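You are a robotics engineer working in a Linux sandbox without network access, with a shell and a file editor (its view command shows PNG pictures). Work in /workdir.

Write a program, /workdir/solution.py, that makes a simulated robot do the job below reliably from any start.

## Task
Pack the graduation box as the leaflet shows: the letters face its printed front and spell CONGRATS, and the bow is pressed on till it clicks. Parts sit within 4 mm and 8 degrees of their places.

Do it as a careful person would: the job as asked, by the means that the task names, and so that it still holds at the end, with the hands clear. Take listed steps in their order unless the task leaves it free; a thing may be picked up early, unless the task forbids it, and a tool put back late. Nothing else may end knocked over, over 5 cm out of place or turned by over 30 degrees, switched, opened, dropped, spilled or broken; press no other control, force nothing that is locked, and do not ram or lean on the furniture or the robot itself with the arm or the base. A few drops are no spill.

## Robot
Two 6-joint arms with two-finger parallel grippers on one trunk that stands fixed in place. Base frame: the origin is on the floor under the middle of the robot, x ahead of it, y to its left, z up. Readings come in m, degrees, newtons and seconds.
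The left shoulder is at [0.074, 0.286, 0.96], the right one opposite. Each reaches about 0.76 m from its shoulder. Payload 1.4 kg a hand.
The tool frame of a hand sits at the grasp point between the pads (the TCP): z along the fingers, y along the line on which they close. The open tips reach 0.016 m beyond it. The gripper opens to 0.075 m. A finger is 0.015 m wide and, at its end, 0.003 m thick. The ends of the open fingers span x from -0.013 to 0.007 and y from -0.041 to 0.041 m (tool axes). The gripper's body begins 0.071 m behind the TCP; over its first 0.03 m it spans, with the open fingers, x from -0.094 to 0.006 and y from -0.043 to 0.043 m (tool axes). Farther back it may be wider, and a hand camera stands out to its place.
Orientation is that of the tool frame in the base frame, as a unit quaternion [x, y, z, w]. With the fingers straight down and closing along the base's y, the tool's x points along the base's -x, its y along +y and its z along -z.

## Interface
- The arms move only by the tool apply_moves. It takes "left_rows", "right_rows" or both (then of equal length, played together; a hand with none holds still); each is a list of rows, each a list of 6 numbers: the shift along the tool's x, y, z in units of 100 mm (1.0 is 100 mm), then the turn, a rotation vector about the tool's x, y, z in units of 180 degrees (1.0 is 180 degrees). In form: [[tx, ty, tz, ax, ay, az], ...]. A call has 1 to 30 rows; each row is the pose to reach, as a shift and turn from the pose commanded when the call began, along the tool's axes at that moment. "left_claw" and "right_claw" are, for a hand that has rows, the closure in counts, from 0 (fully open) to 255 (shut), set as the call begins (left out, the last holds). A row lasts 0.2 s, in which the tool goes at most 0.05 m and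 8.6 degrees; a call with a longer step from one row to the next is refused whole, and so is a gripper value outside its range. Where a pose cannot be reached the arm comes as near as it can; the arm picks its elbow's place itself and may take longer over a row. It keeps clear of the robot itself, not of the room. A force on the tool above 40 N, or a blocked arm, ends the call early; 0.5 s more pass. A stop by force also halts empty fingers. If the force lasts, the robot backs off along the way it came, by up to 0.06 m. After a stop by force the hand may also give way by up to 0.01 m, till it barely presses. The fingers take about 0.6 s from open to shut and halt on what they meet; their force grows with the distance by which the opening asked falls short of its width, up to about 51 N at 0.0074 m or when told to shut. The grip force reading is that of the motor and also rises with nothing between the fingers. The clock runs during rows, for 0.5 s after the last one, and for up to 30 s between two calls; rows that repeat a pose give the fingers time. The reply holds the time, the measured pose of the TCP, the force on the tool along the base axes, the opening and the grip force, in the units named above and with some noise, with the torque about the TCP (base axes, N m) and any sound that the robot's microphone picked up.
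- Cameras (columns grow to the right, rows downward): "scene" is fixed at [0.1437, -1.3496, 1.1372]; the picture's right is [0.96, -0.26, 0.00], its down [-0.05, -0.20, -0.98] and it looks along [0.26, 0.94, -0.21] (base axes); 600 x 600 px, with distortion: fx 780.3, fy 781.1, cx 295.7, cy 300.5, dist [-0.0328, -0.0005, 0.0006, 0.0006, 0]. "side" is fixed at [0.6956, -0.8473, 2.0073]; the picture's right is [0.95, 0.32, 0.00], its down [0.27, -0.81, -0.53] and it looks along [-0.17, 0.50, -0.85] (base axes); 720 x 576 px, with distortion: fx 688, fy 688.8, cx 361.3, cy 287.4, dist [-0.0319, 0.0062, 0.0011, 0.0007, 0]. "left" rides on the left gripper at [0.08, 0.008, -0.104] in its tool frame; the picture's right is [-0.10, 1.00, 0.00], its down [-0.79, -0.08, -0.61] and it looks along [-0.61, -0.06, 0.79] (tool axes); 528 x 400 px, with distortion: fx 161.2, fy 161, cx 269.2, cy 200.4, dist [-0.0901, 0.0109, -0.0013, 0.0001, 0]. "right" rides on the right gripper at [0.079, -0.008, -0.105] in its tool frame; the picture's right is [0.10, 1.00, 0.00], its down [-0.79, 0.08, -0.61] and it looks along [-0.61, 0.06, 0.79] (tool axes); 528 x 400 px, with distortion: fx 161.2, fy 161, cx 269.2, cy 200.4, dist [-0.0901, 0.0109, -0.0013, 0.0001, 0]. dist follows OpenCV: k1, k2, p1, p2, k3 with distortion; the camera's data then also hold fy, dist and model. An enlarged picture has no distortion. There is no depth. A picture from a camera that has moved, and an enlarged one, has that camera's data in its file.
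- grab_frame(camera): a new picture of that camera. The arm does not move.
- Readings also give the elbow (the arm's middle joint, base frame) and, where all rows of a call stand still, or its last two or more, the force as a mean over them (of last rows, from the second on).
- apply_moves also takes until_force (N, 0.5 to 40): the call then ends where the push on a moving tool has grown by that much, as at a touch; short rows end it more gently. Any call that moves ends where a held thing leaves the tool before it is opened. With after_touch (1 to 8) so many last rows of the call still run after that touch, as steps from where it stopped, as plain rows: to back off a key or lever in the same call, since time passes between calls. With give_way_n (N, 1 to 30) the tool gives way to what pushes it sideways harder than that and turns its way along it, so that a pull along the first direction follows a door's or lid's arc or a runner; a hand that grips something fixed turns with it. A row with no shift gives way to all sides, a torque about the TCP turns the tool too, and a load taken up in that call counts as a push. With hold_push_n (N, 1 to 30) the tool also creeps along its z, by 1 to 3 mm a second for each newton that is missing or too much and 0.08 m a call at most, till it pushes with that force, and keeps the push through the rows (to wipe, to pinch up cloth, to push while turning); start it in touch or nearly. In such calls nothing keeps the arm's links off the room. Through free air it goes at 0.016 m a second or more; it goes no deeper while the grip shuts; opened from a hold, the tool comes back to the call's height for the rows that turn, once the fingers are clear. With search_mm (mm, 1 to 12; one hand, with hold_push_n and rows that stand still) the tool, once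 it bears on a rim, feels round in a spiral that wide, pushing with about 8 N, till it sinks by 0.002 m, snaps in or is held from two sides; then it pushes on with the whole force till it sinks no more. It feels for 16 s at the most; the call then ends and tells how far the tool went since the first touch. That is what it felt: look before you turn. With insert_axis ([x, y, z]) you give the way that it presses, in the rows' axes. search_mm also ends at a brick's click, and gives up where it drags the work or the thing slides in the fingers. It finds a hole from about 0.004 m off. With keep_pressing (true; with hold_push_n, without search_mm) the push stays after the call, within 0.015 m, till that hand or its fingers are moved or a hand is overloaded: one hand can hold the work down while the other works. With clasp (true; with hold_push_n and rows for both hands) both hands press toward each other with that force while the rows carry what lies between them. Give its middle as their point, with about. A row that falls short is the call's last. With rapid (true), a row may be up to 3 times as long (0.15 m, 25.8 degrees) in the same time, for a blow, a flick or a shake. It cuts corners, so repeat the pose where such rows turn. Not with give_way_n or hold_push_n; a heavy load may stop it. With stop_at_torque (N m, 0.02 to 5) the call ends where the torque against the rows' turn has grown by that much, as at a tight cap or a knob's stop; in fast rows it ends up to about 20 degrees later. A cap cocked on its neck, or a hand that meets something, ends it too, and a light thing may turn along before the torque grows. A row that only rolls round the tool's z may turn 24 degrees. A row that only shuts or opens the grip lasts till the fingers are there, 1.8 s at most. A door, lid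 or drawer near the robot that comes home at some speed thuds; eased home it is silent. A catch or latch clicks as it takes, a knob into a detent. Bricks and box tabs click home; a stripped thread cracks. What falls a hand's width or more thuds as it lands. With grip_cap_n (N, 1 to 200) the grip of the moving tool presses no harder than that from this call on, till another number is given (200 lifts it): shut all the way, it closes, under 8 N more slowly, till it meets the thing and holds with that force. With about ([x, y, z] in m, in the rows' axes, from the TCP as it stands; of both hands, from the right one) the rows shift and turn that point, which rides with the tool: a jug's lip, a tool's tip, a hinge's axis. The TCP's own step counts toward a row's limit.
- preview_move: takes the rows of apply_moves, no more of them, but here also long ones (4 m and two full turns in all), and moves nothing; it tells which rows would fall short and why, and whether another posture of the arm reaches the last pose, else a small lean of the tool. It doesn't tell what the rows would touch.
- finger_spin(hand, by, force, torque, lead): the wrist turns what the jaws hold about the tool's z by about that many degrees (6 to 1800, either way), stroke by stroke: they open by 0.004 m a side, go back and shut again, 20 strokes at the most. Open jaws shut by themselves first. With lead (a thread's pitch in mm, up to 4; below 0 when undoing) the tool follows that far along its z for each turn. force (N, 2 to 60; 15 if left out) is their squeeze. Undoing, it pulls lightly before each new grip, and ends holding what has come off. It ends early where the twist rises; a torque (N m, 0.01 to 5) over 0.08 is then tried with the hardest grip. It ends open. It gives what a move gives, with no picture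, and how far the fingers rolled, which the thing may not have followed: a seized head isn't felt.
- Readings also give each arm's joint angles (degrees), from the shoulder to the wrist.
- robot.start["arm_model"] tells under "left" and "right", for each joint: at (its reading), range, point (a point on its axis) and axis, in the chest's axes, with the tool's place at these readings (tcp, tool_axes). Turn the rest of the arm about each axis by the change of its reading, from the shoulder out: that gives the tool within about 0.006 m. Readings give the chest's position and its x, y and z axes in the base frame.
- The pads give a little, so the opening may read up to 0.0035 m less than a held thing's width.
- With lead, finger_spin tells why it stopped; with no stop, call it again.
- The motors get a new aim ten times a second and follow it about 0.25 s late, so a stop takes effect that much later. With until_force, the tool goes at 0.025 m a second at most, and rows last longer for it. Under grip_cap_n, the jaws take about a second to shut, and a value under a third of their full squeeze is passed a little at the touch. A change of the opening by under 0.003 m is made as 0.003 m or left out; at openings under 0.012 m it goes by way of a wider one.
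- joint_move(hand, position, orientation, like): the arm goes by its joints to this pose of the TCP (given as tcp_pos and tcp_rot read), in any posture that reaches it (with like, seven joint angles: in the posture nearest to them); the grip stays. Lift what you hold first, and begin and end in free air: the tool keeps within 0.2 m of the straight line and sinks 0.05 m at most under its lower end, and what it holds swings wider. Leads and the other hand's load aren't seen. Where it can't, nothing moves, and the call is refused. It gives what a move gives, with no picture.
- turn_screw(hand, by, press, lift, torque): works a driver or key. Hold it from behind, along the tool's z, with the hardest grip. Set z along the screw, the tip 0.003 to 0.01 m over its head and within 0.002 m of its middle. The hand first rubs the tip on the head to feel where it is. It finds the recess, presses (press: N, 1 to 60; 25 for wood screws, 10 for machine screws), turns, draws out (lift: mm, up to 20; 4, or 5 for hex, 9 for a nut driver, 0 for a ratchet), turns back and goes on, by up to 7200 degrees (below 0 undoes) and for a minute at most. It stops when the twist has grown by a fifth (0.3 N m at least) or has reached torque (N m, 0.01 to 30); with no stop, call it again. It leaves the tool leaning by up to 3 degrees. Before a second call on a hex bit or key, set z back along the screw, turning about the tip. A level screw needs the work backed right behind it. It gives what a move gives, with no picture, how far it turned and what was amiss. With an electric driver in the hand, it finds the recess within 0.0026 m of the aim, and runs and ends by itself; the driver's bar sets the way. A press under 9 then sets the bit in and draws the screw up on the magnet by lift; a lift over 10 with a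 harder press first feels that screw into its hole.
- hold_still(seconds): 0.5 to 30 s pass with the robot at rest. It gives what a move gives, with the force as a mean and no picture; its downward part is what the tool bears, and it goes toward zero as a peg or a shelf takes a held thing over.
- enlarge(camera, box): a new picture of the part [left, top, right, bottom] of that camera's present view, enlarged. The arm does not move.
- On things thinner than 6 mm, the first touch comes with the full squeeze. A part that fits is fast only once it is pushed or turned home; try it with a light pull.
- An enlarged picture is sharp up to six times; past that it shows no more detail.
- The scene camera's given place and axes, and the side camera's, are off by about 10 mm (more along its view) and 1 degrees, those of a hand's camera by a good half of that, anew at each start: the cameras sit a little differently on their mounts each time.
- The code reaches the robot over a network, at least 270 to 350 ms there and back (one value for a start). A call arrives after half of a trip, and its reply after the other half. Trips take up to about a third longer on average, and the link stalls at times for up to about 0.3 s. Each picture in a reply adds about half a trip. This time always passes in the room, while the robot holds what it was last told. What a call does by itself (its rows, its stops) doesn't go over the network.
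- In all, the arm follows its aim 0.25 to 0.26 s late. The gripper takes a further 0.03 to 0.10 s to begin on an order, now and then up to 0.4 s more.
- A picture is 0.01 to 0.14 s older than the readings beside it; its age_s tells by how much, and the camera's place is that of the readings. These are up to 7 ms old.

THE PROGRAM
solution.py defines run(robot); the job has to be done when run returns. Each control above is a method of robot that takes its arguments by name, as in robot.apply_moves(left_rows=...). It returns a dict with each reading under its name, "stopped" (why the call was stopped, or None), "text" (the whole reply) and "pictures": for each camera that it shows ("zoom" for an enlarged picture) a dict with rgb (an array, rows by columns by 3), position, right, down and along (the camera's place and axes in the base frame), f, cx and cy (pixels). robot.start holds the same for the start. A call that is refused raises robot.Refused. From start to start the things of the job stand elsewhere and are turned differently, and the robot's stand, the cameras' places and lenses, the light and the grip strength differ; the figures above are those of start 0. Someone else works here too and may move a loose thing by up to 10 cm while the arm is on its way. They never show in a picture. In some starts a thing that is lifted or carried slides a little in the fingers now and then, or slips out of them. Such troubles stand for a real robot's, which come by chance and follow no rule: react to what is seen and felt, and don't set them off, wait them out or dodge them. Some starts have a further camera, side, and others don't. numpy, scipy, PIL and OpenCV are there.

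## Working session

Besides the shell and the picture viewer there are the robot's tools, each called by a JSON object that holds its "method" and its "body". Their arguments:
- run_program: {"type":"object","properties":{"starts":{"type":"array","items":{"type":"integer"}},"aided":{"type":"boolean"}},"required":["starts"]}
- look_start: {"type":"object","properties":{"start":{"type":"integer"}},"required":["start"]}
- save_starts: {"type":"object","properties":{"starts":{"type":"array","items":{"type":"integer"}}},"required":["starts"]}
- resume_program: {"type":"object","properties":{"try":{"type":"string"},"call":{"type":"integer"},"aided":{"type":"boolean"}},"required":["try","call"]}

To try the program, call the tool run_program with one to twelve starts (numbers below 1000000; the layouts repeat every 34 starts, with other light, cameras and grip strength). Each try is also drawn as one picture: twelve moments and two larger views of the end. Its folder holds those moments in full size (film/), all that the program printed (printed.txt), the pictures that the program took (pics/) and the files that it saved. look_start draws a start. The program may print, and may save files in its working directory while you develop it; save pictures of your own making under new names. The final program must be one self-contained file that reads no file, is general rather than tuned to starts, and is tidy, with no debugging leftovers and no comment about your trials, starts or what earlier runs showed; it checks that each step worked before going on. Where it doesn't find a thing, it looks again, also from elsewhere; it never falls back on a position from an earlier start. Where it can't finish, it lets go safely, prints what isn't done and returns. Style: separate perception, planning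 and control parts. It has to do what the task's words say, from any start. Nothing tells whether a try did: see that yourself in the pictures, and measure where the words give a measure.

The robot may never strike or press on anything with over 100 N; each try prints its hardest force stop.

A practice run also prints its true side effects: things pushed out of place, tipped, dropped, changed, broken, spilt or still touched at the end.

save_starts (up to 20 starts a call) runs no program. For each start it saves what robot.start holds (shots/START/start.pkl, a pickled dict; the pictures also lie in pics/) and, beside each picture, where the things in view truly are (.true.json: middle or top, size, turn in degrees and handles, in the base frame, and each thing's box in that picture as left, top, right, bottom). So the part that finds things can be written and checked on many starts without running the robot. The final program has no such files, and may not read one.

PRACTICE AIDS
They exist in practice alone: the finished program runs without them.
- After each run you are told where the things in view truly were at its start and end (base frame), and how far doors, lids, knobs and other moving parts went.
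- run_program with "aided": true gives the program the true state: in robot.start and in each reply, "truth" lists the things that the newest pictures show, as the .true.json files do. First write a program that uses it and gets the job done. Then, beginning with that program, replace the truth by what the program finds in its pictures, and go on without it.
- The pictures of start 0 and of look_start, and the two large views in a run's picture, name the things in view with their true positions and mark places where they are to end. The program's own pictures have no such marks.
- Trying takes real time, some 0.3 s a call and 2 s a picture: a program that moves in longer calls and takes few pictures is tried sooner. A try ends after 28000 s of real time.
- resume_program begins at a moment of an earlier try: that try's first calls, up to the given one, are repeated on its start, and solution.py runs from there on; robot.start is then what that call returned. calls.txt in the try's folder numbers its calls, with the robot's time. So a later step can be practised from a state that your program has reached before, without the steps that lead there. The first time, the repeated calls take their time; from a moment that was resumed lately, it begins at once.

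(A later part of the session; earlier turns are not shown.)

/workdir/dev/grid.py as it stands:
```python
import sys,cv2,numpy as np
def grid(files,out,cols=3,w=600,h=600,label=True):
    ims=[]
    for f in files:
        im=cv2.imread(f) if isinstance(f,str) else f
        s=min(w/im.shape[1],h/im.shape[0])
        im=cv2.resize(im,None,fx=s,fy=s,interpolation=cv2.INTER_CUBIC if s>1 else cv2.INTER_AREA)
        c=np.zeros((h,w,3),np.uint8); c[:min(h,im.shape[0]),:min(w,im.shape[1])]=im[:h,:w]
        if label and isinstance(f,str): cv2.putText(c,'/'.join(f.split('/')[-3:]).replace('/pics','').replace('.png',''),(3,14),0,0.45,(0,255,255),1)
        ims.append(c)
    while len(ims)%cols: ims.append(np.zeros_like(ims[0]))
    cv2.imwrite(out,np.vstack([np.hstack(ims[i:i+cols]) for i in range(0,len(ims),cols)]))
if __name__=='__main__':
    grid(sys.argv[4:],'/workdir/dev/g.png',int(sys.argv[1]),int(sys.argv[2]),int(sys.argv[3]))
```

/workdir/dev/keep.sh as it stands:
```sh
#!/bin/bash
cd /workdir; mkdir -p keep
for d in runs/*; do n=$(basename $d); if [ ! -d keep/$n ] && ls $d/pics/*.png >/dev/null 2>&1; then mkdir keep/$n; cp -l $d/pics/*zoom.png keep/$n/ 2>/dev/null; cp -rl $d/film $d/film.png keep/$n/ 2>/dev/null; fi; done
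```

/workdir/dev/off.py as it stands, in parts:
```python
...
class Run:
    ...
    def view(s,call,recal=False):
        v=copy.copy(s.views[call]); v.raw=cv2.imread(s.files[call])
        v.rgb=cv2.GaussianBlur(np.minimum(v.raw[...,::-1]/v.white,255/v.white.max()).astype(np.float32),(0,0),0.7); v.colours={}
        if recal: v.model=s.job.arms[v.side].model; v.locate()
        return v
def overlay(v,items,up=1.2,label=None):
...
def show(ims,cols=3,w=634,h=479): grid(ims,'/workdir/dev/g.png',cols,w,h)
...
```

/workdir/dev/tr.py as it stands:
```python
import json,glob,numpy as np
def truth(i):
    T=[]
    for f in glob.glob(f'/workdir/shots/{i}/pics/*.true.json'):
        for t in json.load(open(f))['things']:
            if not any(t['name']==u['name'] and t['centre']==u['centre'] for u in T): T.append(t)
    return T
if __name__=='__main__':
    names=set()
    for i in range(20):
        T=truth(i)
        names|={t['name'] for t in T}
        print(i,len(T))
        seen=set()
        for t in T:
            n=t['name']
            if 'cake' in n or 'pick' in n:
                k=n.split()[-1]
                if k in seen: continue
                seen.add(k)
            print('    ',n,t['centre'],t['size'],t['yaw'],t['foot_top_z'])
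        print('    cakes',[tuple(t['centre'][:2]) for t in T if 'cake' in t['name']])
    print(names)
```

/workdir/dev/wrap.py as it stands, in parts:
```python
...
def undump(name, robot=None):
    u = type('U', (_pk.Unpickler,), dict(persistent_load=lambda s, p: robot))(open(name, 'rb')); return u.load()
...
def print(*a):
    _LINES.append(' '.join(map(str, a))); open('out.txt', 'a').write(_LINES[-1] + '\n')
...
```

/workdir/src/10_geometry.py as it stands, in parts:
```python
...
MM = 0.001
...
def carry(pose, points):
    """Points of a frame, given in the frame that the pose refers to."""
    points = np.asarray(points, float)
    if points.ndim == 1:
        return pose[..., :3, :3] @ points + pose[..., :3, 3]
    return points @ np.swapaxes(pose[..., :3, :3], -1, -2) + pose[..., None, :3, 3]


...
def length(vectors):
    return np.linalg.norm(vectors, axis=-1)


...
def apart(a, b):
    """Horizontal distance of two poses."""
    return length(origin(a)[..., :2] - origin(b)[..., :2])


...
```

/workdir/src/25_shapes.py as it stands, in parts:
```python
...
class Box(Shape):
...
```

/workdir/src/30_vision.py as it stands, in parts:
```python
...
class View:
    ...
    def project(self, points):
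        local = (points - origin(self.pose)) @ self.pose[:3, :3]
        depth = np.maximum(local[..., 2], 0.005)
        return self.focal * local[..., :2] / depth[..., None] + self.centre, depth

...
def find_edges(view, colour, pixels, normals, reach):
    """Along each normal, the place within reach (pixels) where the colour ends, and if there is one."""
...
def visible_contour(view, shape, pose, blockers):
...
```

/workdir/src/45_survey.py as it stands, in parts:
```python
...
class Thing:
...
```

{"method": "run_program", "body": {"starts": [1,5,6,7,8,9,15,3], "aided": true}}

```text
start 1: the program ran to its end; ended at 1069 s after 524 calls; force stops 0; side effects: grad cake is still touched; picture: runs/044_start1/film.png
truly, at the start (base frame, m): graduation gift box middle [0.504, 0.026, 0.749], turned -91.0 degrees; card insert middle [0.62, -0.343, 0.754], turned 89.0 degrees; chocolate bite cake middle [0.414, 0.3, 0.756], turned 139.0 degrees; lemon bite cake middle [0.31, 0.128, 0.756], turned 105.0 degrees; red velvet bite cake middle [0.638, 0.05, 0.756], turned -74.0 degrees; lemon bite cake middle [0.523, 0.227, 0.756], turned -130.0 degrees; lemon bite cake middle [0.41, 0.559, 0.756], turned -138.0 degrees; red velvet bite cake middle [0.481, 0.482, 0.756], turned -82.0 degrees; lemon bite cake middle [0.489, 0.403, 0.756], turned -3.0 degrees; chocolate bite cake middle [0.325, 0.206, 0.756], turned 102.0 degrees; red letter pick middle [0.448, -0.302, 0.768], turned -92.0 degrees; orange letter pick middle [0.499, -0.354, 0.768], turned -92.0 degrees; yellow letter pick middle [0.451, -0.201, 0.768], turned -92.0 degrees; green letter pick middle [0.502, -0.253, 0.768], turned -92.0 degrees; teal letter pick middle [0.447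, -0.352, 0.768], turned -92.0 degrees; blue letter pick middle [0.503, -0.202, 0.768], turned -92.0 degrees
truly, at the end (base frame, m): graduation gift box middle [0.428, -0.004, 0.749], turned -61.0 degrees; card insert middle [0.429, -0.004, 0.758], turned 119.0 degrees; chocolate bite cake middle [0.413, 0.092, 0.76], turned 111.0 degrees; lemon bite cake middle [0.442, 0.039, 0.76], turned 65.0 degrees; red velvet bite cake middle [0.385, 0.005, 0.76], turned -135.0 degrees; lemon bite cake middle [0.398, -0.032, 0.962], turned 171.0 degrees; lemon bite cake middle [0.5, -0.068, 0.76], turned 156.0 degrees; red velvet bite cake middle [0.471, -0.015, 0.76], turned -144.0 degrees; lemon bite cake middle [0.356, 0.06, 0.76], turned -39.0 degrees; chocolate bite cake middle [0.325, 0.206, 0.756], turned 102.0 degrees; red letter pick middle [0.448, -0.302, 0.768], turned -92.0 degrees; orange letter pick middle [0.499, -0.354, 0.768], turned -92.0 degrees; yellow letter pick middle [0.451, -0.201, 0.768], turned -92.0 degrees; green letter pick middle [0.502, -0.253, 0.768], turned -92.0 degrees; teal letter pick middle [0.447, -0.352, 0.768], turned -92.0 degrees; blue letter pick middle [0.503, -0.202, 0.768], turned -92.0 degrees
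[123] the held thing left th; [359] lost box; [406] lost box; [419] lost box; [432] lost box; [445] lost box; [458] lost box; [471] lost box; [485] lost box; [498] lost box; [511] lost box; TROUBLE a step kept failing

start 5: the program ran to its end; ended at 1074 s after 524 calls; force stops 0; side effects: grad cake is still touched; picture: runs/044_start5/film.png
truly, at the start (base frame, m): graduation gift box middle [0.631, 0.033, 0.746], turned -80.0 degrees; card insert middle [0.727, -0.306, 0.751], turned 148.0 degrees; chocolate bite cake middle [0.518, 0.574, 0.754], turned 174.0 degrees; lemon bite cake middle [0.535, 0.501, 0.754], turned -172.0 degrees; red velvet bite cake middle [0.456, 0.189, 0.754], turned -104.0 degrees; lemon bite cake middle [0.572, 0.288, 0.754], turned 79.0 degrees; lemon bite cake middle [0.477, 0.371, 0.754], turned 154.0 degrees; red velvet bite cake middle [0.642, 0.275, 0.754], turned -83.0 degrees; lemon bite cake middle [0.483, 0.274, 0.754], turned -76.0 degrees; chocolate bite cake middle [0.74, 0.236, 0.754], turned -148.0 degrees; red letter pick middle [0.476, -0.249, 0.766], turned -95.0 degrees; orange letter pick middle [0.525, -0.305, 0.766], turned -95.0 degrees; yellow letter pick middle [0.485, -0.149, 0.766], turned -95.0 degrees; green letter pick middle [0.533, -0.203, 0.766], turned -95.0 degrees; teal letter pick middle [0.471, -0.3, 0.766], turned -95.0 degrees; blue letter pick middle [0.537, -0.152, 0.766], turned -95.0 degrees
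truly, at the end (base frame, m): graduation gift box middle [0.551, 0.065, 0.746], turned -60.0 degrees; card insert middle [0.551, 0.065, 0.755], turned -60.0 degrees; chocolate bite cake middle [0.534, 0.161, 0.758], turned 128.0 degrees; lemon bite cake middle [0.511, 0.034, 0.965], turned 82.0 degrees; red velvet bite cake middle [0.595, 0.055, 0.758], turned -113.0 degrees; lemon bite cake middle [0.626, 0.002, 0.758], turned 55.0 degrees; lemon bite cake middle [0.564, 0.107, 0.758], turned 172.0 degrees; red velvet bite cake middle [0.506, 0.074, 0.758], turned -98.0 degrees; lemon bite cake middle [0.476, 0.128, 0.758], turned -83.0 degrees; chocolate bite cake middle [0.74, 0.236, 0.754], turned -148.0 degrees; red letter pick middle [0.476, -0.249, 0.766], turned -95.0 degrees; orange letter pick middle [0.525, -0.305, 0.766], turned -95.0 degrees; yellow letter pick middle [0.485, -0.149, 0.766], turned -95.0 degrees; green letter pick middle [0.533, -0.203, 0.766], turned -95.0 degrees; teal letter pick middle [0.471, -0.3, 0.766], turned -95.0 degrees; blue letter pick middle [0.537, -0.152, 0.766], turned -95.0 degrees
[95] the held thing left th; [120] the held thing left th; [218] the held thing left th; [340] the held thing left th; [368] the held thing left th; [395] the held thing left th; [402] lost box; [416] lost box; [430] lost box; [444] lost box; [457] lost box; [470] lost box; [483] lost box; [496] lost box; [510] lost box; TROUBLE a step kept failing

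start 6: the program ran to its end; ended at 1476 s after 823 calls; force stops 0; side effects: none; picture: runs/044_start6/film.png
truly, at the start (base frame, m): graduation gift box middle [0.589, -0.055, 0.751], turned -111.0 degrees; card insert middle [0.619, -0.407, 0.756], turned 10.0 degrees; chocolate bite cake middle [0.595, 0.168, 0.758], turned -70.0 degrees; lemon bite cake middle [0.505, 0.316, 0.758], turned -97.0 degrees; red velvet bite cake middle [0.432, 0.402, 0.758], turned 172.0 degrees; lemon bite cake middle [0.407, 0.097, 0.758], turned 121.0 degrees; lemon bite cake middle [0.515, 0.196, 0.758], turned 86.0 degrees; red velvet bite cake middle [0.441, 0.512, 0.758], turned 126.0 degrees; lemon bite cake middle [0.417, -0.106, 0.758], turned 69.0 degrees; chocolate bite cake middle [0.421, 0.298, 0.758], turned 58.0 degrees; red letter pick middle [0.346, -0.34, 0.77], turned -91.0 degrees; orange letter pick middle [0.395, -0.389, 0.77], turned -91.0 degrees; yellow letter pick middle [0.347, -0.243, 0.77], turned -91.0 degrees; green letter pick middle [0.396, -0.292, 0.77], turned -91.0 degrees; teal letter pick middle [0.345, -0.388, 0.77], turned -91.0 degrees; blue letter pick middle [0.397, -0.244, 0.77], turned -91.0 degrees
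truly, at the end (base frame, m): graduation gift box middle [0.455, -0.025, 0.751], turned -81.0 degrees; card insert middle [0.454, -0.025, 0.76], turned 99.0 degrees; chocolate bite cake middle [0.436, -0.115, 0.762], turned -88.0 degrees; lemon bite cake middle [0.408, 0.055, 0.762], turned -135.0 degrees; red velvet bite cake middle [0.49, -0.05, 0.762], turned 109.0 degrees; lemon bite cake middle [0.498, -0.105, 0.762], turned 110.0 degrees; lemon bite cake middle [0.426, -0.058, 0.762], turned 108.0 degrees; red velvet bite cake middle [0.417, -0.002, 0.762], turned 62.0 degrees; lemon bite cake middle [0.48, 0.008, 0.762], turned 76.0 degrees; chocolate bite cake middle [0.471, 0.065, 0.762], turned 19.0 degrees; red letter pick middle [0.469, 0.065, 0.787], turned -80.0 degrees; orange letter pick middle [0.481, 0.007, 0.787], turned -81.0 degrees; yellow letter pick middle [0.49, -0.05, 0.787], turned -81.0 degrees; green letter pick middle [0.496, -0.105, 0.787], turned -80.0 degrees; teal letter pick middle [0.408, 0.054, 0.787], turned -80.0 degrees; blue letter pick middle [0.416, -0.002, 0.787], turned -81.0 degrees
[95] the held thing left th; [280] the held thing left th; [287] lost box; [322] the held thing left th; [350] the held thing left th; [378] the held thing left th; [418] lost box; [459] the held thing left th; [783] the held thing left th; [817] snap'];

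start 7: the program ran to its end; ended at 1964 s after 979 calls; force stops 0; side effects: none; picture: runs/044_start7/film.png
truly, at the start (base frame, m): graduation gift box middle [0.636, -0.09, 0.744], turned 93.0 degrees; card insert middle [0.586, -0.448, 0.749], turned 79.0 degrees; chocolate bite cake middle [0.469, 0.032, 0.751], turned -59.0 degrees; lemon bite cake middle [0.398, 0.441, 0.751], turned -97.0 degrees; red velvet bite cake middle [0.371, 0.184, 0.751], turned -73.0 degrees; lemon bite cake middle [0.465, 0.123, 0.751], turned -55.0 degrees; lemon bite cake middle [0.372, -0.002, 0.751], turned 12.0 degrees; red velvet bite cake middle [0.37, 0.338, 0.751], turned 83.0 degrees; lemon bite cake middle [0.443, 0.245, 0.751], turned -69.0 degrees; chocolate bite cake middle [0.442, 0.354, 0.751], turned -180.0 degrees; red letter pick middle [0.396, -0.321, 0.763], turned -87.0 degrees; orange letter pick middle [0.45, -0.368, 0.763], turned -87.0 degrees; yellow letter pick middle [0.39, -0.222, 0.763], turned -87.0 degrees; green letter pick middle [0.445, -0.269, 0.763], turned -87.0 degrees; teal letter pick middle [0.398, -0.371, 0.763], turned -87.0 degrees; blue letter pick middle [0.442, -0.219, 0.763], turned -87.0 degrees
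truly, at the end (base frame, m): graduation gift box middle [0.48, -0.03, 0.744], turned 123.0 degrees; card insert middle [0.48, -0.031, 0.753], turned 123.0 degrees; chocolate bite cake middle [0.46, 0.062, 0.755], turned -49.0 degrees; lemon bite cake middle [0.491, 0.013, 0.755], turned 177.0 degrees; red velvet bite cake middle [0.436, -0.024, 0.755], turned -65.0 degrees; lemon bite cake middle [0.404, 0.027, 0.755], turned -65.0 degrees; lemon bite cake middle [0.468, -0.073, 0.755], turned 11.0 degrees; red velvet bite cake middle [0.523, -0.038, 0.755], turned 55.0 degrees; lemon bite cake middle [0.556, -0.089, 0.755], turned -96.0 degrees; chocolate bite cake middle [0.501, -0.122, 0.755], turned 100.0 degrees; red letter pick middle [0.499, -0.122, 0.781], turned -57.0 degrees; orange letter pick middle [0.467, -0.073, 0.781], turned -56.0 degrees; yellow letter pick middle [0.437, -0.024, 0.781], turned -57.0 degrees; green letter pick middle [0.404, 0.027, 0.781], turned -57.0 degrees; teal letter pick middle [0.557, -0.089, 0.781], turned -57.0 degrees; blue letter pick middle [0.522, -0.039, 0.781], turned -57.0 degrees
[94] the held thing left th; [117] lost lemon cake; [136] the held thing left th; [164] the held thing left th; [234] the held thing left th; [294] the held thing left th; [321] the held thing left th; [352] the held thing left th; [380] the held thing left th; [409] the held thing left th; [414] the held thing left th; [424] lost box; [444] lost box; [464] lost box; [484] lost box; [504] lost box; [542] the held thing left th; [548] lost box; [571] lost box; [589] lost box; [607] lost box; [625] lost box; [643] lost box; [661] lost box; [684] lost box; [720] the held thing left th; [974] the held thing left th; [975] lost pick T; CRASH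 IndexError('too many indices for array: array is 0-dimensional, but 1 were indexed')

start 8: the program ran to its end; ended at 1818 s after 890 calls; force stops 0; side effects: grad cake broken; grad letter a is still touched; picture: runs/044_start8/film.png
truly, at the start (base frame, m): graduation gift box middle [0.585, -0.077, 0.754], turned -97.0 degrees; card insert middle [0.67, -0.402, 0.758], turned 97.0 degrees; chocolate bite cake middle [0.44, 0.011, 0.761], turned -55.0 degrees; lemon bite cake middle [0.348, 0.346, 0.761], turned -133.0 degrees; red velvet bite cake middle [0.468, 0.341, 0.761], turned 91.0 degrees; lemon bite cake middle [0.353, 0.033, 0.761], turned -147.0 degrees; lemon bite cake middle [0.412, 0.263, 0.761], turned -1.0 degrees; red velvet bite cake middle [0.511, 0.453, 0.761], turned -20.0 degrees; lemon bite cake middle [0.402, 0.114, 0.761], turned -101.0 degrees; chocolate bite cake middle [0.36, 0.192, 0.761], turned 31.0 degrees; red letter pick middle [0.39, -0.377, 0.772], turned -102.0 degrees; orange letter pick middle [0.429, -0.435, 0.772], turned -102.0 degrees; yellow letter pick middle [0.411, -0.281, 0.772], turned -102.0 degrees; green letter pick middle [0.45, -0.339, 0.772], turned -102.0 degrees; teal letter pick middle [0.379, -0.425, 0.772], turned -102.0 degrees; blue letter pick middle [0.46, -0.292, 0.772], turned -102.0 degrees
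truly, at the end (base frame, m): graduation gift box middle [0.428, -0.08, 0.754], turned -87.0 degrees; card insert middle [0.428, -0.08, 0.762], turned 93.0 degrees; chocolate bite cake middle [0.454, 0.009, 0.765], turned -64.0 degrees; lemon bite cake middle [0.39, 0.006, 0.765], turned 176.0 degrees; red velvet bite cake middle [0.394, -0.052, 0.765], turned 40.0 degrees; lemon bite cake middle [0.466, -0.167, 0.765], turned -169.0 degrees; lemon bite cake middle [0.399, -0.11, 0.765], turned 14.0 degrees; red velvet bite cake middle [0.461, -0.107, 0.765], turned -78.0 degrees; lemon bite cake middle [0.458, -0.049, 0.765], turned -108.0 degrees; chocolate bite cake middle [0.401, -0.168, 0.765], turned 12.0 degrees; red letter pick middle [0.452, 0.009, 0.79], turned -87.0 degrees; orange letter pick middle [0.458, -0.049, 0.79], turned -87.0 degrees; yellow letter pick middle [0.461, -0.107, 0.79], turned -87.0 degrees; green letter pick middle [0.465, -0.166, 0.79], turned -87.0 degrees; teal letter pick middle [0.389, 0.007, 0.79], turned -87.0 degrees; blue letter pick middle [0.406, -0.045, 0.974], turned -87.0 degrees
[90] lost chocolate cake; [136] the held thing left th; [165] the held thing left th; [200] lost insert; [210] lost insert; [220] lost insert; [267] the held thing left th; [296] the held thing left th; [327] the held thing left th; [411] the held thing left th; [427] lost red velvet cake; [446] the held thing left th; [453] lost box; [473] lost box; [493] lost box; [513] lost box; [533] lost box; [581] the held thing left th; [752] lost red velvet cake; [765] lost red velvet cake; [781] lost red velvet cake; [799] lost red velvet cake; [817] lost red velvet cake; [835] lost red velvet cake; [853] lost red velvet cake; [866] lost red velvet cake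; [878] lost red velvet cake; TROUBLE a step kept failing

start 9: the program ran to its end; ended at 247 s after 125 calls; force stops 0; side effects: none; picture: runs/044_start9/film.png
truly, at the start (base frame, m): graduation gift box middle [0.588, 0.105, 0.744], turned -88.0 degrees; card insert middle [0.752, -0.272, 0.749], turned -59.0 degrees; chocolate bite cake middle [0.511, 0.412, 0.751], turned -68.0 degrees; lemon bite cake middle [0.485, 0.504, 0.751], turned 177.0 degrees; red velvet bite cake middle [0.736, 0.09, 0.751], turned -50.0 degrees; lemon bite cake middle [0.471, 0.572, 0.751], turned 12.0 degrees; lemon bite cake middle [0.396, 0.487, 0.751], turned 121.0 degrees; red velvet bite cake middle [0.626, 0.309, 0.751], turned -30.0 degrees; lemon bite cake middle [0.477, 0.306, 0.751], turned -171.0 degrees; chocolate bite cake middle [0.406, 0.28, 0.751], turned -22.0 degrees; red letter pick middle [0.452, -0.206, 0.763], turned -107.0 degrees; orange letter pick middle [0.488, -0.271, 0.763], turned -107.0 degrees; yellow letter pick middle [0.481, -0.108, 0.763], turned -107.0 degrees; green letter pick middle [0.518, -0.172, 0.763], turned -107.0 degrees; teal letter pick middle [0.437, -0.256, 0.763], turned -107.0 degrees; blue letter pick middle [0.532, -0.123, 0.763], turned -107.0 degrees
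truly, at the end (base frame, m): graduation gift box middle [0.588, 0.105, 0.744], turned -88.0 degrees; card insert middle [0.752, -0.272, 0.749], turned -59.0 degrees; chocolate bite cake middle [0.511, 0.412, 0.751], turned -68.0 degrees; lemon bite cake middle [0.485, 0.504, 0.751], turned 177.0 degrees; red velvet bite cake middle [0.736, 0.09, 0.751], turned -50.0 degrees; lemon bite cake middle [0.471, 0.572, 0.751], turned 12.0 degrees; lemon bite cake middle [0.396, 0.487, 0.751], turned 121.0 degrees; red velvet bite cake middle [0.626, 0.309, 0.751], turned -30.0 degrees; lemon bite cake middle [0.477, 0.306, 0.751], turned -171.0 degrees; chocolate bite cake middle [0.406, 0.28, 0.751], turned -22.0 degrees; red letter pick middle [0.452, -0.206, 0.763], turned -107.0 degrees; orange letter pick middle [0.488, -0.271, 0.763], turned -107.0 degrees; yellow letter pick middle [0.481, -0.108, 0.763], turned -107.0 degrees; green letter pick middle [0.518, -0.172, 0.763], turned -107.0 degrees; teal letter pick middle [0.437, -0.256, 0.763], turned -107.0 degrees; blue letter pick middle [0.532, -0.123, 0.763], turned -107.0 degrees
[96] the held thing left th; [101] lost bow; TROUBLE the bow was not found again

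start 15: the program ran to its end; ended at 332 s after 183 calls; force stops 0; side effects: none; picture: runs/044_start15/film.png
truly, at the start (base frame, m): graduation gift box middle [0.586, 0.038, 0.746], turned -88.0 degrees; card insert middle [0.778, -0.282, 0.751], turned -6.0 degrees; chocolate bite cake middle [0.388, 0.257, 0.753], turned -68.0 degrees; lemon bite cake middle [0.447, 0.129, 0.753], turned -11.0 degrees; red velvet bite cake middle [0.365, 0.447, 0.753], turned -167.0 degrees; lemon bite cake middle [0.469, 0.244, 0.753], turned -55.0 degrees; lemon bite cake middle [0.397, 0.351, 0.753], turned -156.0 degrees; red velvet bite cake middle [0.471, 0.402, 0.753], turned 146.0 degrees; lemon bite cake middle [0.718, 0.11, 0.753], turned 128.0 degrees; chocolate bite cake middle [0.422, 0.035, 0.753], turned -172.0 degrees; red letter pick middle [0.475, -0.329, 0.765], turned -103.0 degrees; orange letter pick middle [0.514, -0.388, 0.765], turned -103.0 degrees; yellow letter pick middle [0.497, -0.233, 0.765], turned -103.0 degrees; green letter pick middle [0.536, -0.293, 0.765], turned -103.0 degrees; teal letter pick middle [0.464, -0.377, 0.765], turned -103.0 degrees; blue letter pick middle [0.547, -0.245, 0.765], turned -103.0 degrees
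truly, at the end (base frame, m): graduation gift box middle [0.586, 0.038, 0.746], turned -88.0 degrees; card insert middle [0.778, -0.282, 0.751], turned -6.0 degrees; chocolate bite cake middle [0.388, 0.257, 0.753], turned -68.0 degrees; lemon bite cake middle [0.429, 0.18, 0.753], turned -7.0 degrees; red velvet bite cake middle [0.365, 0.447, 0.753], turned -167.0 degrees; lemon bite cake middle [0.469, 0.244, 0.753], turned -55.0 degrees; lemon bite cake middle [0.397, 0.351, 0.753], turned -156.0 degrees; red velvet bite cake middle [0.471, 0.402, 0.753], turned 146.0 degrees; lemon bite cake middle [0.718, 0.11, 0.753], turned 128.0 degrees; chocolate bite cake middle [0.397, 0.508, 0.753], turned -113.0 degrees; red letter pick middle [0.475, -0.329, 0.765], turned -103.0 degrees; orange letter pick middle [0.514, -0.388, 0.765], turned -103.0 degrees; yellow letter pick middle [0.497, -0.233, 0.765], turned -103.0 degrees; green letter pick middle [0.536, -0.293, 0.765], turned -103.0 degrees; teal letter pick middle [0.464, -0.377, 0.765], turned -103.0 degrees; blue letter pick middle [0.547, -0.245, 0.765], turned -103.0 degrees
[148] the held thing left th; [152] lost bow; TROUBLE the bow was not found again

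start 3: the program ran to its end; ended at 965 s after 587 calls; force stops 0; side effects: grad cake broken; picture: runs/044_start3/film.png
truly, at the start (base frame, m): graduation gift box middle [0.538, -0.024, 0.742], turned -86.0 degrees; card insert middle [0.673, -0.426, 0.747], turned -149.0 degrees; chocolate bite cake middle [0.688, 0.021, 0.75], turned -100.0 degrees; lemon bite cake middle [0.378, 0.496, 0.75], turned -88.0 degrees; red velvet bite cake middle [0.362, 0.048, 0.75], turned 63.0 degrees; lemon bite cake middle [0.683, 0.132, 0.75], turned 96.0 degrees; lemon bite cake middle [0.418, 0.285, 0.75], turned -112.0 degrees; red velvet bite cake middle [0.431, 0.378, 0.75], turned 80.0 degrees; lemon bite cake middle [0.449, 0.163, 0.75], turned 138.0 degrees; chocolate bite cake middle [0.556, 0.197, 0.75], turned 13.0 degrees; red letter pick middle [0.384, -0.328, 0.761], turned -92.0 degrees; orange letter pick middle [0.433, -0.378, 0.761], turned -92.0 degrees; yellow letter pick middle [0.389, -0.231, 0.761], turned -92.0 degrees; green letter pick middle [0.437, -0.281, 0.761], turned -92.0 degrees; teal letter pick middle [0.382, -0.376, 0.761], turned -92.0 degrees; blue letter pick middle [0.438, -0.232, 0.761], turned -92.0 degrees
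truly, at the end (base frame, m): graduation gift box middle [0.537, -0.027, 0.742], turned -86.0 degrees; card insert middle [0.537, -0.026, 0.751], turned -86.0 degrees; chocolate bite cake middle [0.688, 0.021, 0.75], turned -100.0 degrees; lemon bite cake middle [0.496, 0.059, 0.753], turned -167.0 degrees; red velvet bite cake middle [0.571, -0.053, 0.753], turned 13.0 degrees; lemon bite cake middle [0.683, 0.132, 0.75], turned 96.0 degrees; lemon bite cake middle [0.576, -0.111, 0.753], turned -153.0 degrees; red velvet bite cake middle [0.431, 0.378, 0.75], turned 80.0 degrees; lemon bite cake middle [0.566, 0.005, 0.753], turned 120.0 degrees; chocolate bite cake middle [0.563, 0.063, 0.753], turned -18.0 degrees; red letter pick middle [0.384, -0.328, 0.761], turned -92.0 degrees; orange letter pick middle [0.433, -0.378, 0.761], turned -92.0 degrees; yellow letter pick middle [0.389, -0.231, 0.761], turned -92.0 degrees; green letter pick middle [0.437, -0.281, 0.761], turned -92.0 degrees; teal letter pick middle [0.382, -0.376, 0.761], turned -92.0 degrees; blue letter pick middle [0.438, -0.232, 0.761], turned -92.0 degrees
[148] the held thing left th; [237] the held thing left th; [283] the held thing left th; [313] the held thing left th; [348] the held thing left th; [389] the held thing left th; [418] the held thing left th; [448] the held thing left th; [479] the held thing left th; [508] the held thing left th; [538] the held thing left th; [568] the held thing left th; TROUBLE a step kept failing
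```

```bash
cd /workdir/dev; cat > vv.py <<'E'
# vv.py run cols start:call ... : overlays of noted fits, found edge points green, missing red
from off import *
n=int(sys.argv[1]); cols=int(sys.argv[2]); up=1.2 if cols<4 else 0.9; ims=[]; Rs={}
for a in sys.argv[3:]:
    st,c=map(int,a.split(':')); R=Rs[st]=Rs.get(st) or Run(n,st)
    ns=[x for x in R.notes if 'calls' in x and x['calls'][-1]==c]; v=R.view(c); items=[]; lab=a
    for x in ns[-1:]:
        pose=x['fit'].pose; bl=[Thing('',s,p) for s,p in x['blockers']]; lab+=' %s %.2f %.2f'%(x['kind'],x['fit'].support,getattr(x['fit'],'weakest',0))
        if isinstance(x['shape'],Box) and not any(isinstance(b.shape,Lid) and apart(b.pose,pose)<0.1 for b in bl): x['shape']=Box(x['shape'].unit/MM)
        for p,nn,col in visible_contour(v,x['shape'],pose,bl):
            px,d=v.project(carry(pose,p)); e,f=find_edges(v,col,px,nn,max(2.5,MM*v.focal/d.mean())); f&=length(e-px)<2*(0.35+v.focal/d*MM/6)
            items+=[(p[f],pose,(0,255,0)),(p[~f],pose,(0,0,255))]
    ims.append(overlay(v,items,up,lab))
show(ims,cols,int(528*up),int(400*up))
E
python3 vv.py 44 4 1:406 5:416 7:444 8:473 9:101 15:152 8:765 8:210
```

```text
(no output)
```

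View /workdir/dev/g.png

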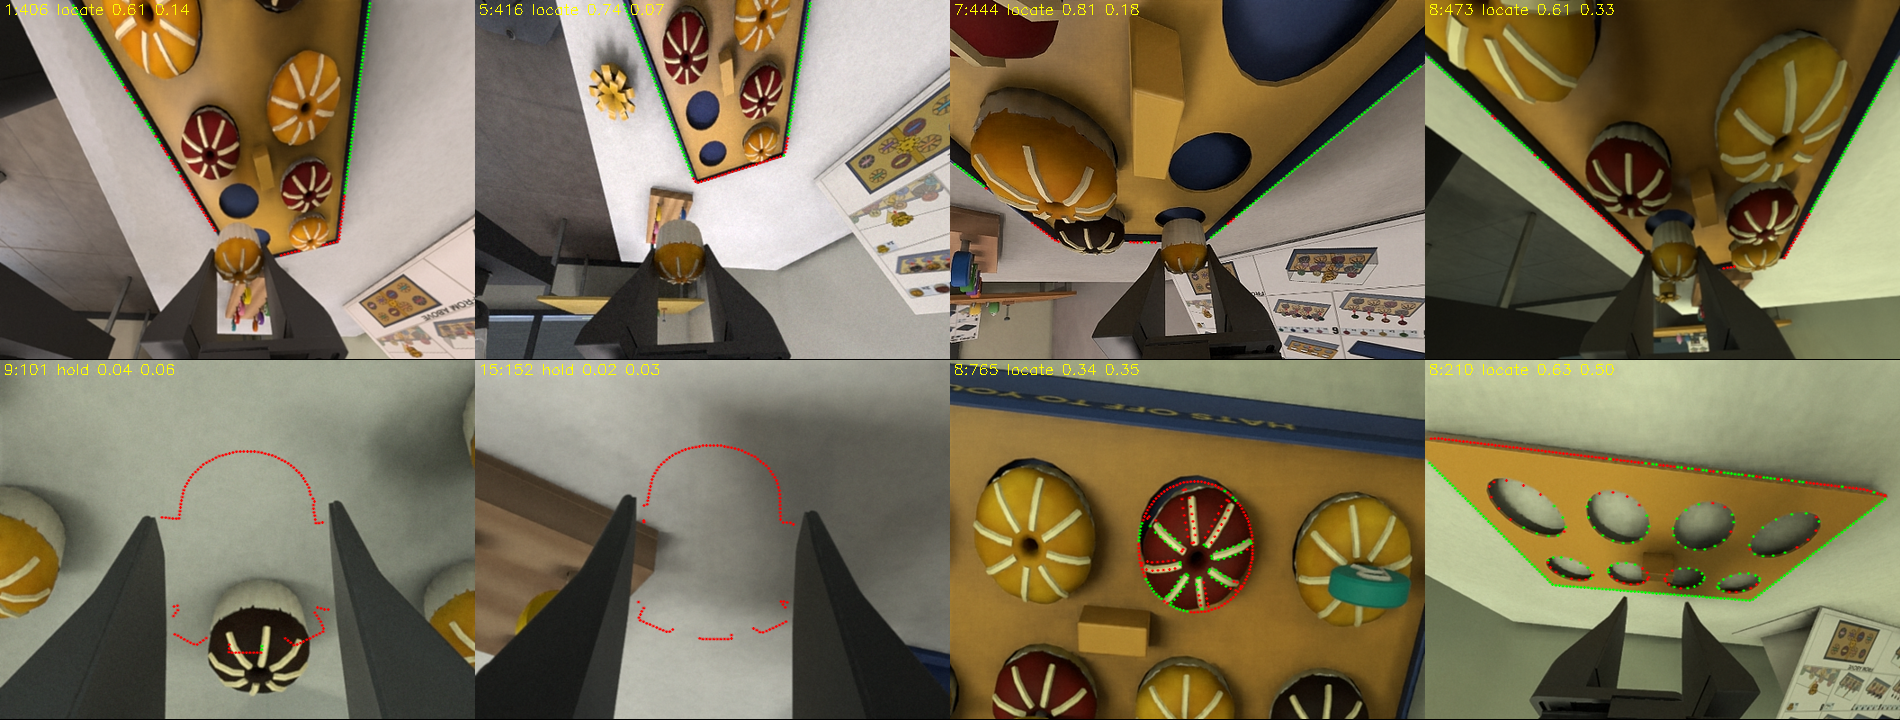

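```bash
cd /workdir; cat > dev/o.sh <<'E'
#!/bin/bash
# o.sh run start from to
awk -v a=$3 -v b=$4 '{ if (match($0,/\[[0-9]+\]/)) n=substr($0,RSTART+1,RLENGTH-2)+0; if (n>=a && n<=b) print }' /workdir/runs/$(printf %03d $1)_start$2/out.txt | sed -E 's/ +/ /g; s/stopped in row//; s/; the comma.*//' | cut -c1-${5:-120}
E
chmod +x dev/o.sh; dev/o.sh 44 9 85 125; dev/o.sh 44 15 143 165;  dev/o.sh 44 8 196 232 | grep -v again
```

```text
[88] locate bow sup 0.97 n 182 d 0.4 -0.9 0.3 | 0.1 0.0 -0.2
[90] locate bow sup 0.98 n 249 d -1.9 0.0 -0.2 | 0.2 0.1 -0.0
[92] down bow err 1.3 0.7 0.5 | 0.2 -0.2 -0.3 gap 65.0 grip 0.0 F -0.7 -0.4 0.5 J3 87
[94] locate bow sup 0.97 n 239 d -0.5 0.1 -0.1 | 0.2 0.1 0.1
 [96] STOPPED [' 1 (left hand): the held thing left the tool
[96] gripped bow err 1.7 3.0 0.3 | 0.4 -0.2 -0.2 gap 37.4 grip 3.0 F 0.5 -0.6 -0.2 J3 88
[101] hold bow sup 0.04 n 131 d 1.7 0.8 1.7 | -1.9 -0.3 1.0
[101] LOST bow
[106] again bow sup 0.00 n 125 d 0.0 0.0 0.0 | 0.0 0.0 0.0
[107] again bow sup 0.03 n 120 d 4.7 -8.2 0.3 | -0.0 0.0 1.2
[111] again bow sup 0.00 n 110 d 0.0 0.0 0.0 | 0.0 0.0 0.0
[112] again bow sup 0.00 n 128 d 0.0 0.0 0.0 | 0.0 0.0 0.0
[117] again bow sup 0.29 n 108 d 10.0 -4.9 -8.4 | 0.2 0.1 -1.9
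[118] again bow sup 0.00 n 112 d 0.0 0.0 0.0 | 0.0 0.0 0.0
[119] again bow sup 0.04 n 95 d 19.2 -8.2 0.4 | 0.0 0.0 1.0
[144] down bow err -1.4 0.3 -1.5 | -0.1 0.4 0.1 gap 63.0 grip 0.2 F 0.1 -0.7 0.8 J3 78
[146] locate bow sup 1.00 n 213 d 0.1 -0.2 -0.5 | -0.2 0.2 0.0
 [148] STOPPED [' 1 (right hand): the held thing left the tool
[148] gripped bow err -1.4 0.7 -1.5 | -0.3 0.5 0.3 gap 35.7 grip 3.8 F -0.4 -0.7 0.8 J3 78
[152] hold bow sup 0.02 n 128 d -0.4 -1.2 -0.7 | 1.7 -0.6 -0.3
[152] LOST bow
[157] again bow sup 0.21 n 110 d 8.0 11.6 -4.7 | -0.0 0.1 -8.8
[158] again bow sup 0.11 n 96 d 20.8 -3.9 -0.2 | 0.0 0.0 -10.2
[159] again bow sup 0.23 n 69 d 23.8 -8.1 0.1 | -0.0 -0.0 5.0
[163] again bow sup 0.23 n 124 d 8.4 6.9 -2.5 | 0.1 -0.0 9.3
[164] again bow sup 0.07 n 96 d 8.3 -8.3 -0.5 | -0.1 0.1 9.7
[165] again bow sup 0.21 n 86 d 23.5 -12.3 0.7 | 0.0 0.0 -5.1
[198] locate insert sup 0.96 n 370 d 1.0 -1.9 0.2 | -0.3 -0.1 0.7 | truth 1.0 -0.9 0.0 yaw 89.7
[200] locate insert sup 0.70 n 406 d -0.7 -0.2 -0.7 | -0.2 -0.0 0.2 | truth 0.3 -1.1 -0.6 yaw 89.9
[200] LOST insert
== insert right tilt 36 cost 4.2
[208] locate insert sup 1.00 n 388 d 0.7 -0.3 -0.5 | -0.2 -0.1 0.0 | truth 1.1 -0.3 0.7 yaw 89.7
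[210] locate insert sup 0.63 n 408 d -0.6 -0.5 -1.5 | -0.1 0.0 0.3 | truth 0.5 -0.8 -0.9 yaw -90.0
[210] LOST insert
== insert right tilt 36 cost 4.2
[218] locate insert sup 0.99 n 381 d 0.7 -0.0 -0.8 | -0.3 -0.1 0.0 | truth 1.0 -0.5 0.6 yaw 89.7
[220] locate insert sup 0.70 n 411 d -0.6 -0.2 -1.5 | -0.1 0.0 0.2 | truth 0.5 -0.7 -0.9 yaw 89.9
[220] LOST insert
== insert right tilt 36 cost 4.2
[228] locate insert sup 0.99 n 354 d 0.3 -0.2 -0.5 | -0.3 -0.2 0.0 | truth 1.0 -0.4 0.9 yaw 89.7
[230] locate insert sup 0.79 n 406 d 0.0 -0.4 -1.8 | -0.1 0.2 0.5 | truth 1.1 -0.8 -0.9 yaw -89.8
[232] down insert err 0.9 0.2 1.0 | 0.1 -0.1 -0.1 gap 45.0 grip 0.1 F 0.6 0.9 0.3 J3 47
```

```bash
cd /workdir/dev; python3 vv.py 44 4 9:94 9:104 9:117 15:146 15:156 15:157 15:163 15:165; python3 - <<'E'
from off import *
for st,a,b,s in ((9,94,101,'left'),(15,146,152,'right')):
    R=Run(44,st)
    for e in R.log:
        if a<=e[0]<=b and e[1]!='enlarge': print(e[0],e[1],len(e[2].get(s+'_rows',[])),e[3]['clock'],e[3][s+'_tcp_pos'],e[3][s+'_finger_gap'],e[3][s+'_gripper_force'],e[3].get('heard'),e[3]['stopped'] and 'stop')
E
ls ../runs/044_start9/film
```

```text
95 apply_moves 2 204.9 [0.4293, 0.1379, 0.7621] 0.0409 1.5 None None
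96 apply_moves 4 205.7 [0.4293, 0.138, 0.7621] 0.0374 3.0 None stop
97 apply_moves 8 208.6 [0.4258, 0.1417, 0.7968] 0.0403 0.0 None None
98 apply_moves 5 210.5 [0.4219, 0.1438, 0.8258] 0.0403 0.0 None None
99 joint_move 0 211.6 [0.4257, 0.1424, 0.8295] 0.0403 0.0 None None
100 apply_moves 14 215.3 [0.4022, 0.3927, 0.8277] 0.0403 0.0 None None
147 apply_moves 2 291.4 [0.4468, -0.1111, 0.7586] 0.039 1.8 None None
148 apply_moves 4 292.1 [0.4468, -0.1111, 0.7586] 0.0357 3.8 None stop
149 apply_moves 8 295.1 [0.446, -0.1132, 0.7963] 0.0378 0.0 None None
150 joint_move 0 296.1 [0.4474, -0.1125, 0.7999] 0.0378 0.1 None None
151 apply_moves 7 298.4 [0.4251, -0.2162, 0.7934] 0.0378 0.1 None None
00_0s.png
01_17s.png
02_31s.png
03_52s.png
04_75s.png
05_90s.png
06_113s.png
07_127s.png
08_158s.png
09_190s.png
10_212s.png
11_247s.pngTraceback (most recent call last):
  File "/workdir/dev/vv.py", line 6, in <module>
    ns=[x for x in R.notes if 'calls' in x and x['calls'][-1]==c]; v=R.view(c); items=[]; lab=a
                                                                     ~~~~~~^^^
  File "/workdir/dev/off.py", line 16, in view
    v=copy.copy(s.views[call]); v.raw=cv2.imread(s.files[call])
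                ~~~~~~~^^^^^^
KeyError: 104
```

View /workdir/dev/g.png

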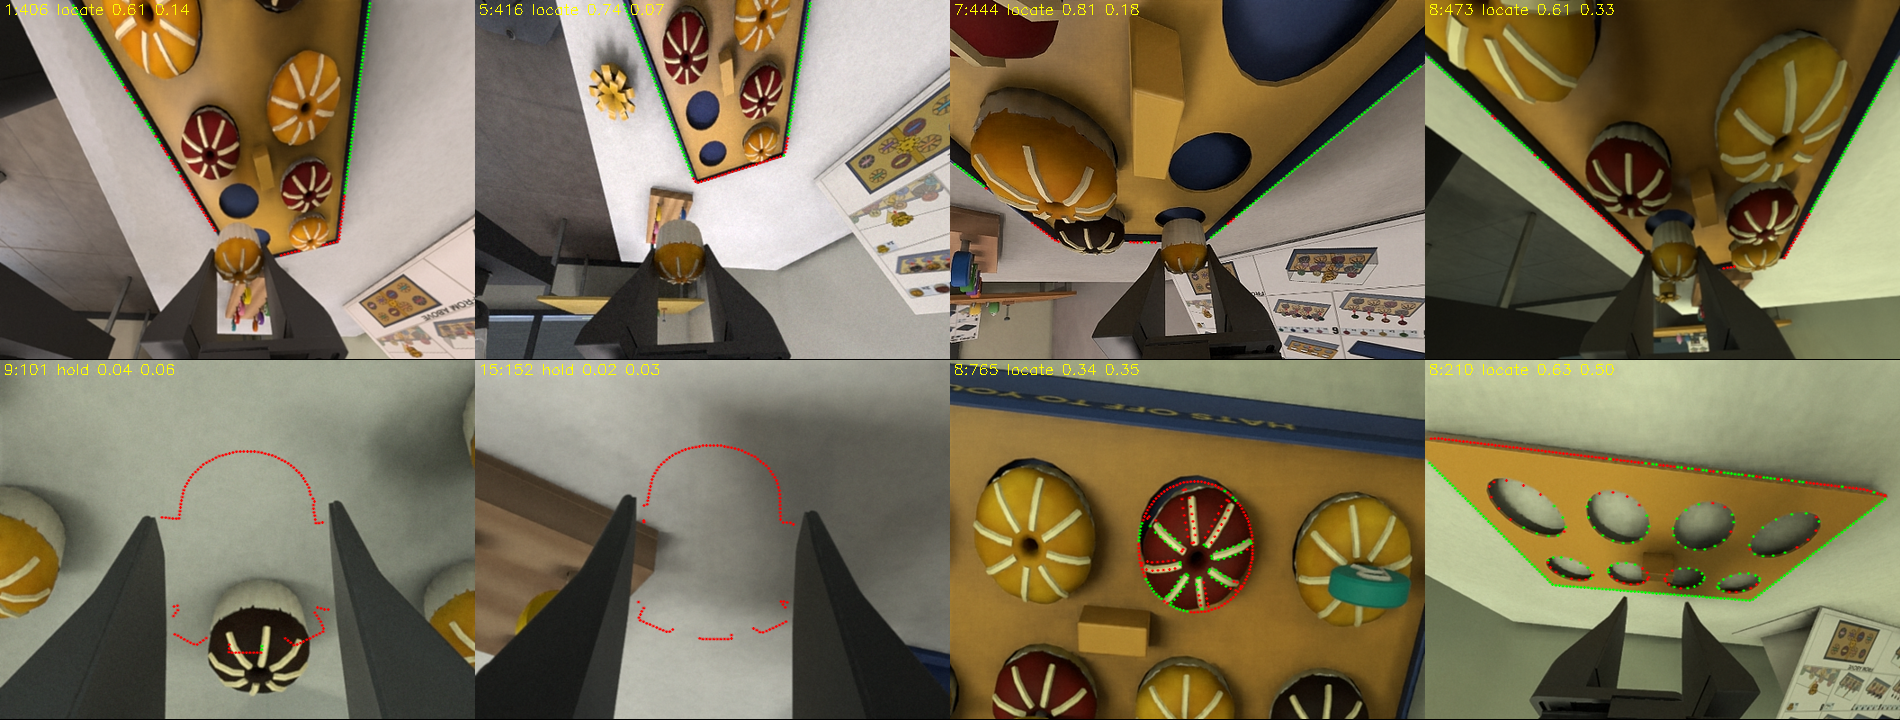

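```bash
cd /workdir/dev; ls ../runs/044_start3 | grep -v job; python3 - <<'E'
from off import *
for d in sorted(glob.glob('/workdir/runs/0[34]*')):
    try: L=undump(d+'/log.pkl')
    except Exception: continue
    G={e[0]:e for e in L['log']}
    for x in L.get('notes',[]):
        if x['kind']=='gripped' and x['name']=='bow':
            c=x['call']; s='left' if 'left_rows' in G[c][2] else 'right'; k=G[c][2] if s+'_claw' in G[c][2] else G[c-1][2]
            print(d[-11:],c,'cap',k.get('grip_cap_n'),'cmd %.1f'%(75*(1-k.get(s+'_claw',0)/255)),'d',(x['d']/MM).round(1),[('%.1f'%(G[i][3][s+'_finger_gap']/MM),G[i][3][s+'_gripper_force'],'S' if G[i][3]['stopped'] else '') for i in range(c-1,c+3) if i in G and G[i][1]!='enlarge'])
E
```

```text
calls.txt
film
film.png
log.pkl
out.txt
pics
printed.txt
solution.py
034_start46 639 cap 4 cmd 0.0 d [-2.4 -0.9  1.8] [('43.6', 1.8, ''), ('39.9', 2.8, ''), ('39.9', 2.5, '')]
035_start46 690 cap 4 cmd 0.0 d [1.6 0.8 3.5] [('41.3', 2.4, ''), ('38.0', 3.5, ''), ('38.0', 3.5, '')]
/038_start0 680 cap 4 cmd 0.0 d [-0.7  0.2 -0.5] [('41.9', 2.0, ''), ('38.2', 3.0, ''), ('38.2', 2.7, '')]
043_start15 150 cap 4 cmd 37.6 d [ 1.4 -1.6  1.4] [('39.9', 2.1, ''), ('36.3', 3.2, 'S'), ('36.3', 2.8, ''), ('36.3', 3.3, '')]
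/043_start4 812 cap 4 cmd 38.2 d [ 1.8 -1.2 -1.4] [('41.3', 1.8, ''), ('37.9', 2.1, 'S'), ('37.9', 2.2, ''), ('37.9', 2.1, '')]
/043_start5 117 cap 4 cmd 39.4 d [-1.7  1.8 -2.8] [('42.2', 1.6, ''), ('38.8', 2.5, 'S'), ('38.8', 3.6, ''), ('38.8', 3.0, '')]
/043_start6 180 cap 4 cmd 37.1 d [3.7 1.7 3.6] [('38.9', 9.4, ''), ('37.4', 2.2, ''), ('37.4', 1.9, ''), ('37.4', 1.6, '')]
/043_start8 144 cap 4 cmd 37.6 d [ 1.3  7.2 15.8] [('38.0', 0.6, ''), ('38.0', 0.3, ''), ('37.8', 0.1, ''), ('37.8', 0.1, '')]
/043_start8 160 cap 4 cmd 37.6 d [4.5 0.5 6.8] [('41.6', 1.6, ''), ('37.8', 1.9, ''), ('37.8', 2.3, ''), ('37.8', 2.9, '')]
/043_start9 95 cap 4 cmd 40.0 d [-0.5  2.2 -0.9] [('42.3', 1.4, ''), ('38.9', 2.4, 'S'), ('38.9', 2.4, ''), ('38.9', 2.7, '')]
/044_start1 123 cap 4 cmd 39.1 d [-1.2 -0.7 -1.1] [('42.3', 1.9, ''), ('38.9', 2.4, 'S'), ('38.9', 2.4, ''), ('38.9', 2.6, '')]
044_start15 148 cap 4 cmd 37.6 d [-1.4  0.7 -1.5] [('39.0', 1.8, ''), ('35.7', 3.8, 'S'), ('37.8', 0.0, ''), ('37.8', 0.1, '')]
/044_start5 120 cap 4 cmd 39.4 d [-0.2  1.5 -0.2] [('41.4', 2.9, ''), ('38.0', 3.2, 'S'), ('38.0', 3.0, ''), ('38.0', 3.2, '')]
/044_start6 149 cap 4 cmd 37.1 d [-0.8 -1.  -3. ] [('44.8', 3.6, ''), ('44.8', 4.9, ''), ('45.1', 4.6, ''), ('45.1', 4.9, '')]
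/044_start6 783 cap 4 cmd 37.1 d [0.9 0.8 0.7] [('40.3', 1.7, ''), ('36.3', 1.9, 'S'), ('36.3', 2.1, ''), ('36.3', 2.1, '')]
/044_start7 164 cap 4 cmd 38.5 d [ 0.2 -0.7 -0.5] [('41.7', 7.5, ''), ('36.0', 2.3, 'S'), ('38.5', 1.4, ''), ('38.5', 1.5, '')]
/044_start8 165 cap 4 cmd 37.6 d [-1.  -0.7 -0.8] [('40.9', 10.4, ''), ('30.0', 12.4, 'S'), ('38.2', 1.9, ''), ('38.2', 1.3, '')]
/044_start9 96 cap 4 cmd 40.0 d [1.7 3.  0.3] [('40.9', 1.5, ''), ('37.4', 3.0, 'S'), ('40.3', 0.0, ''), ('40.3', 0.0, '')]
```

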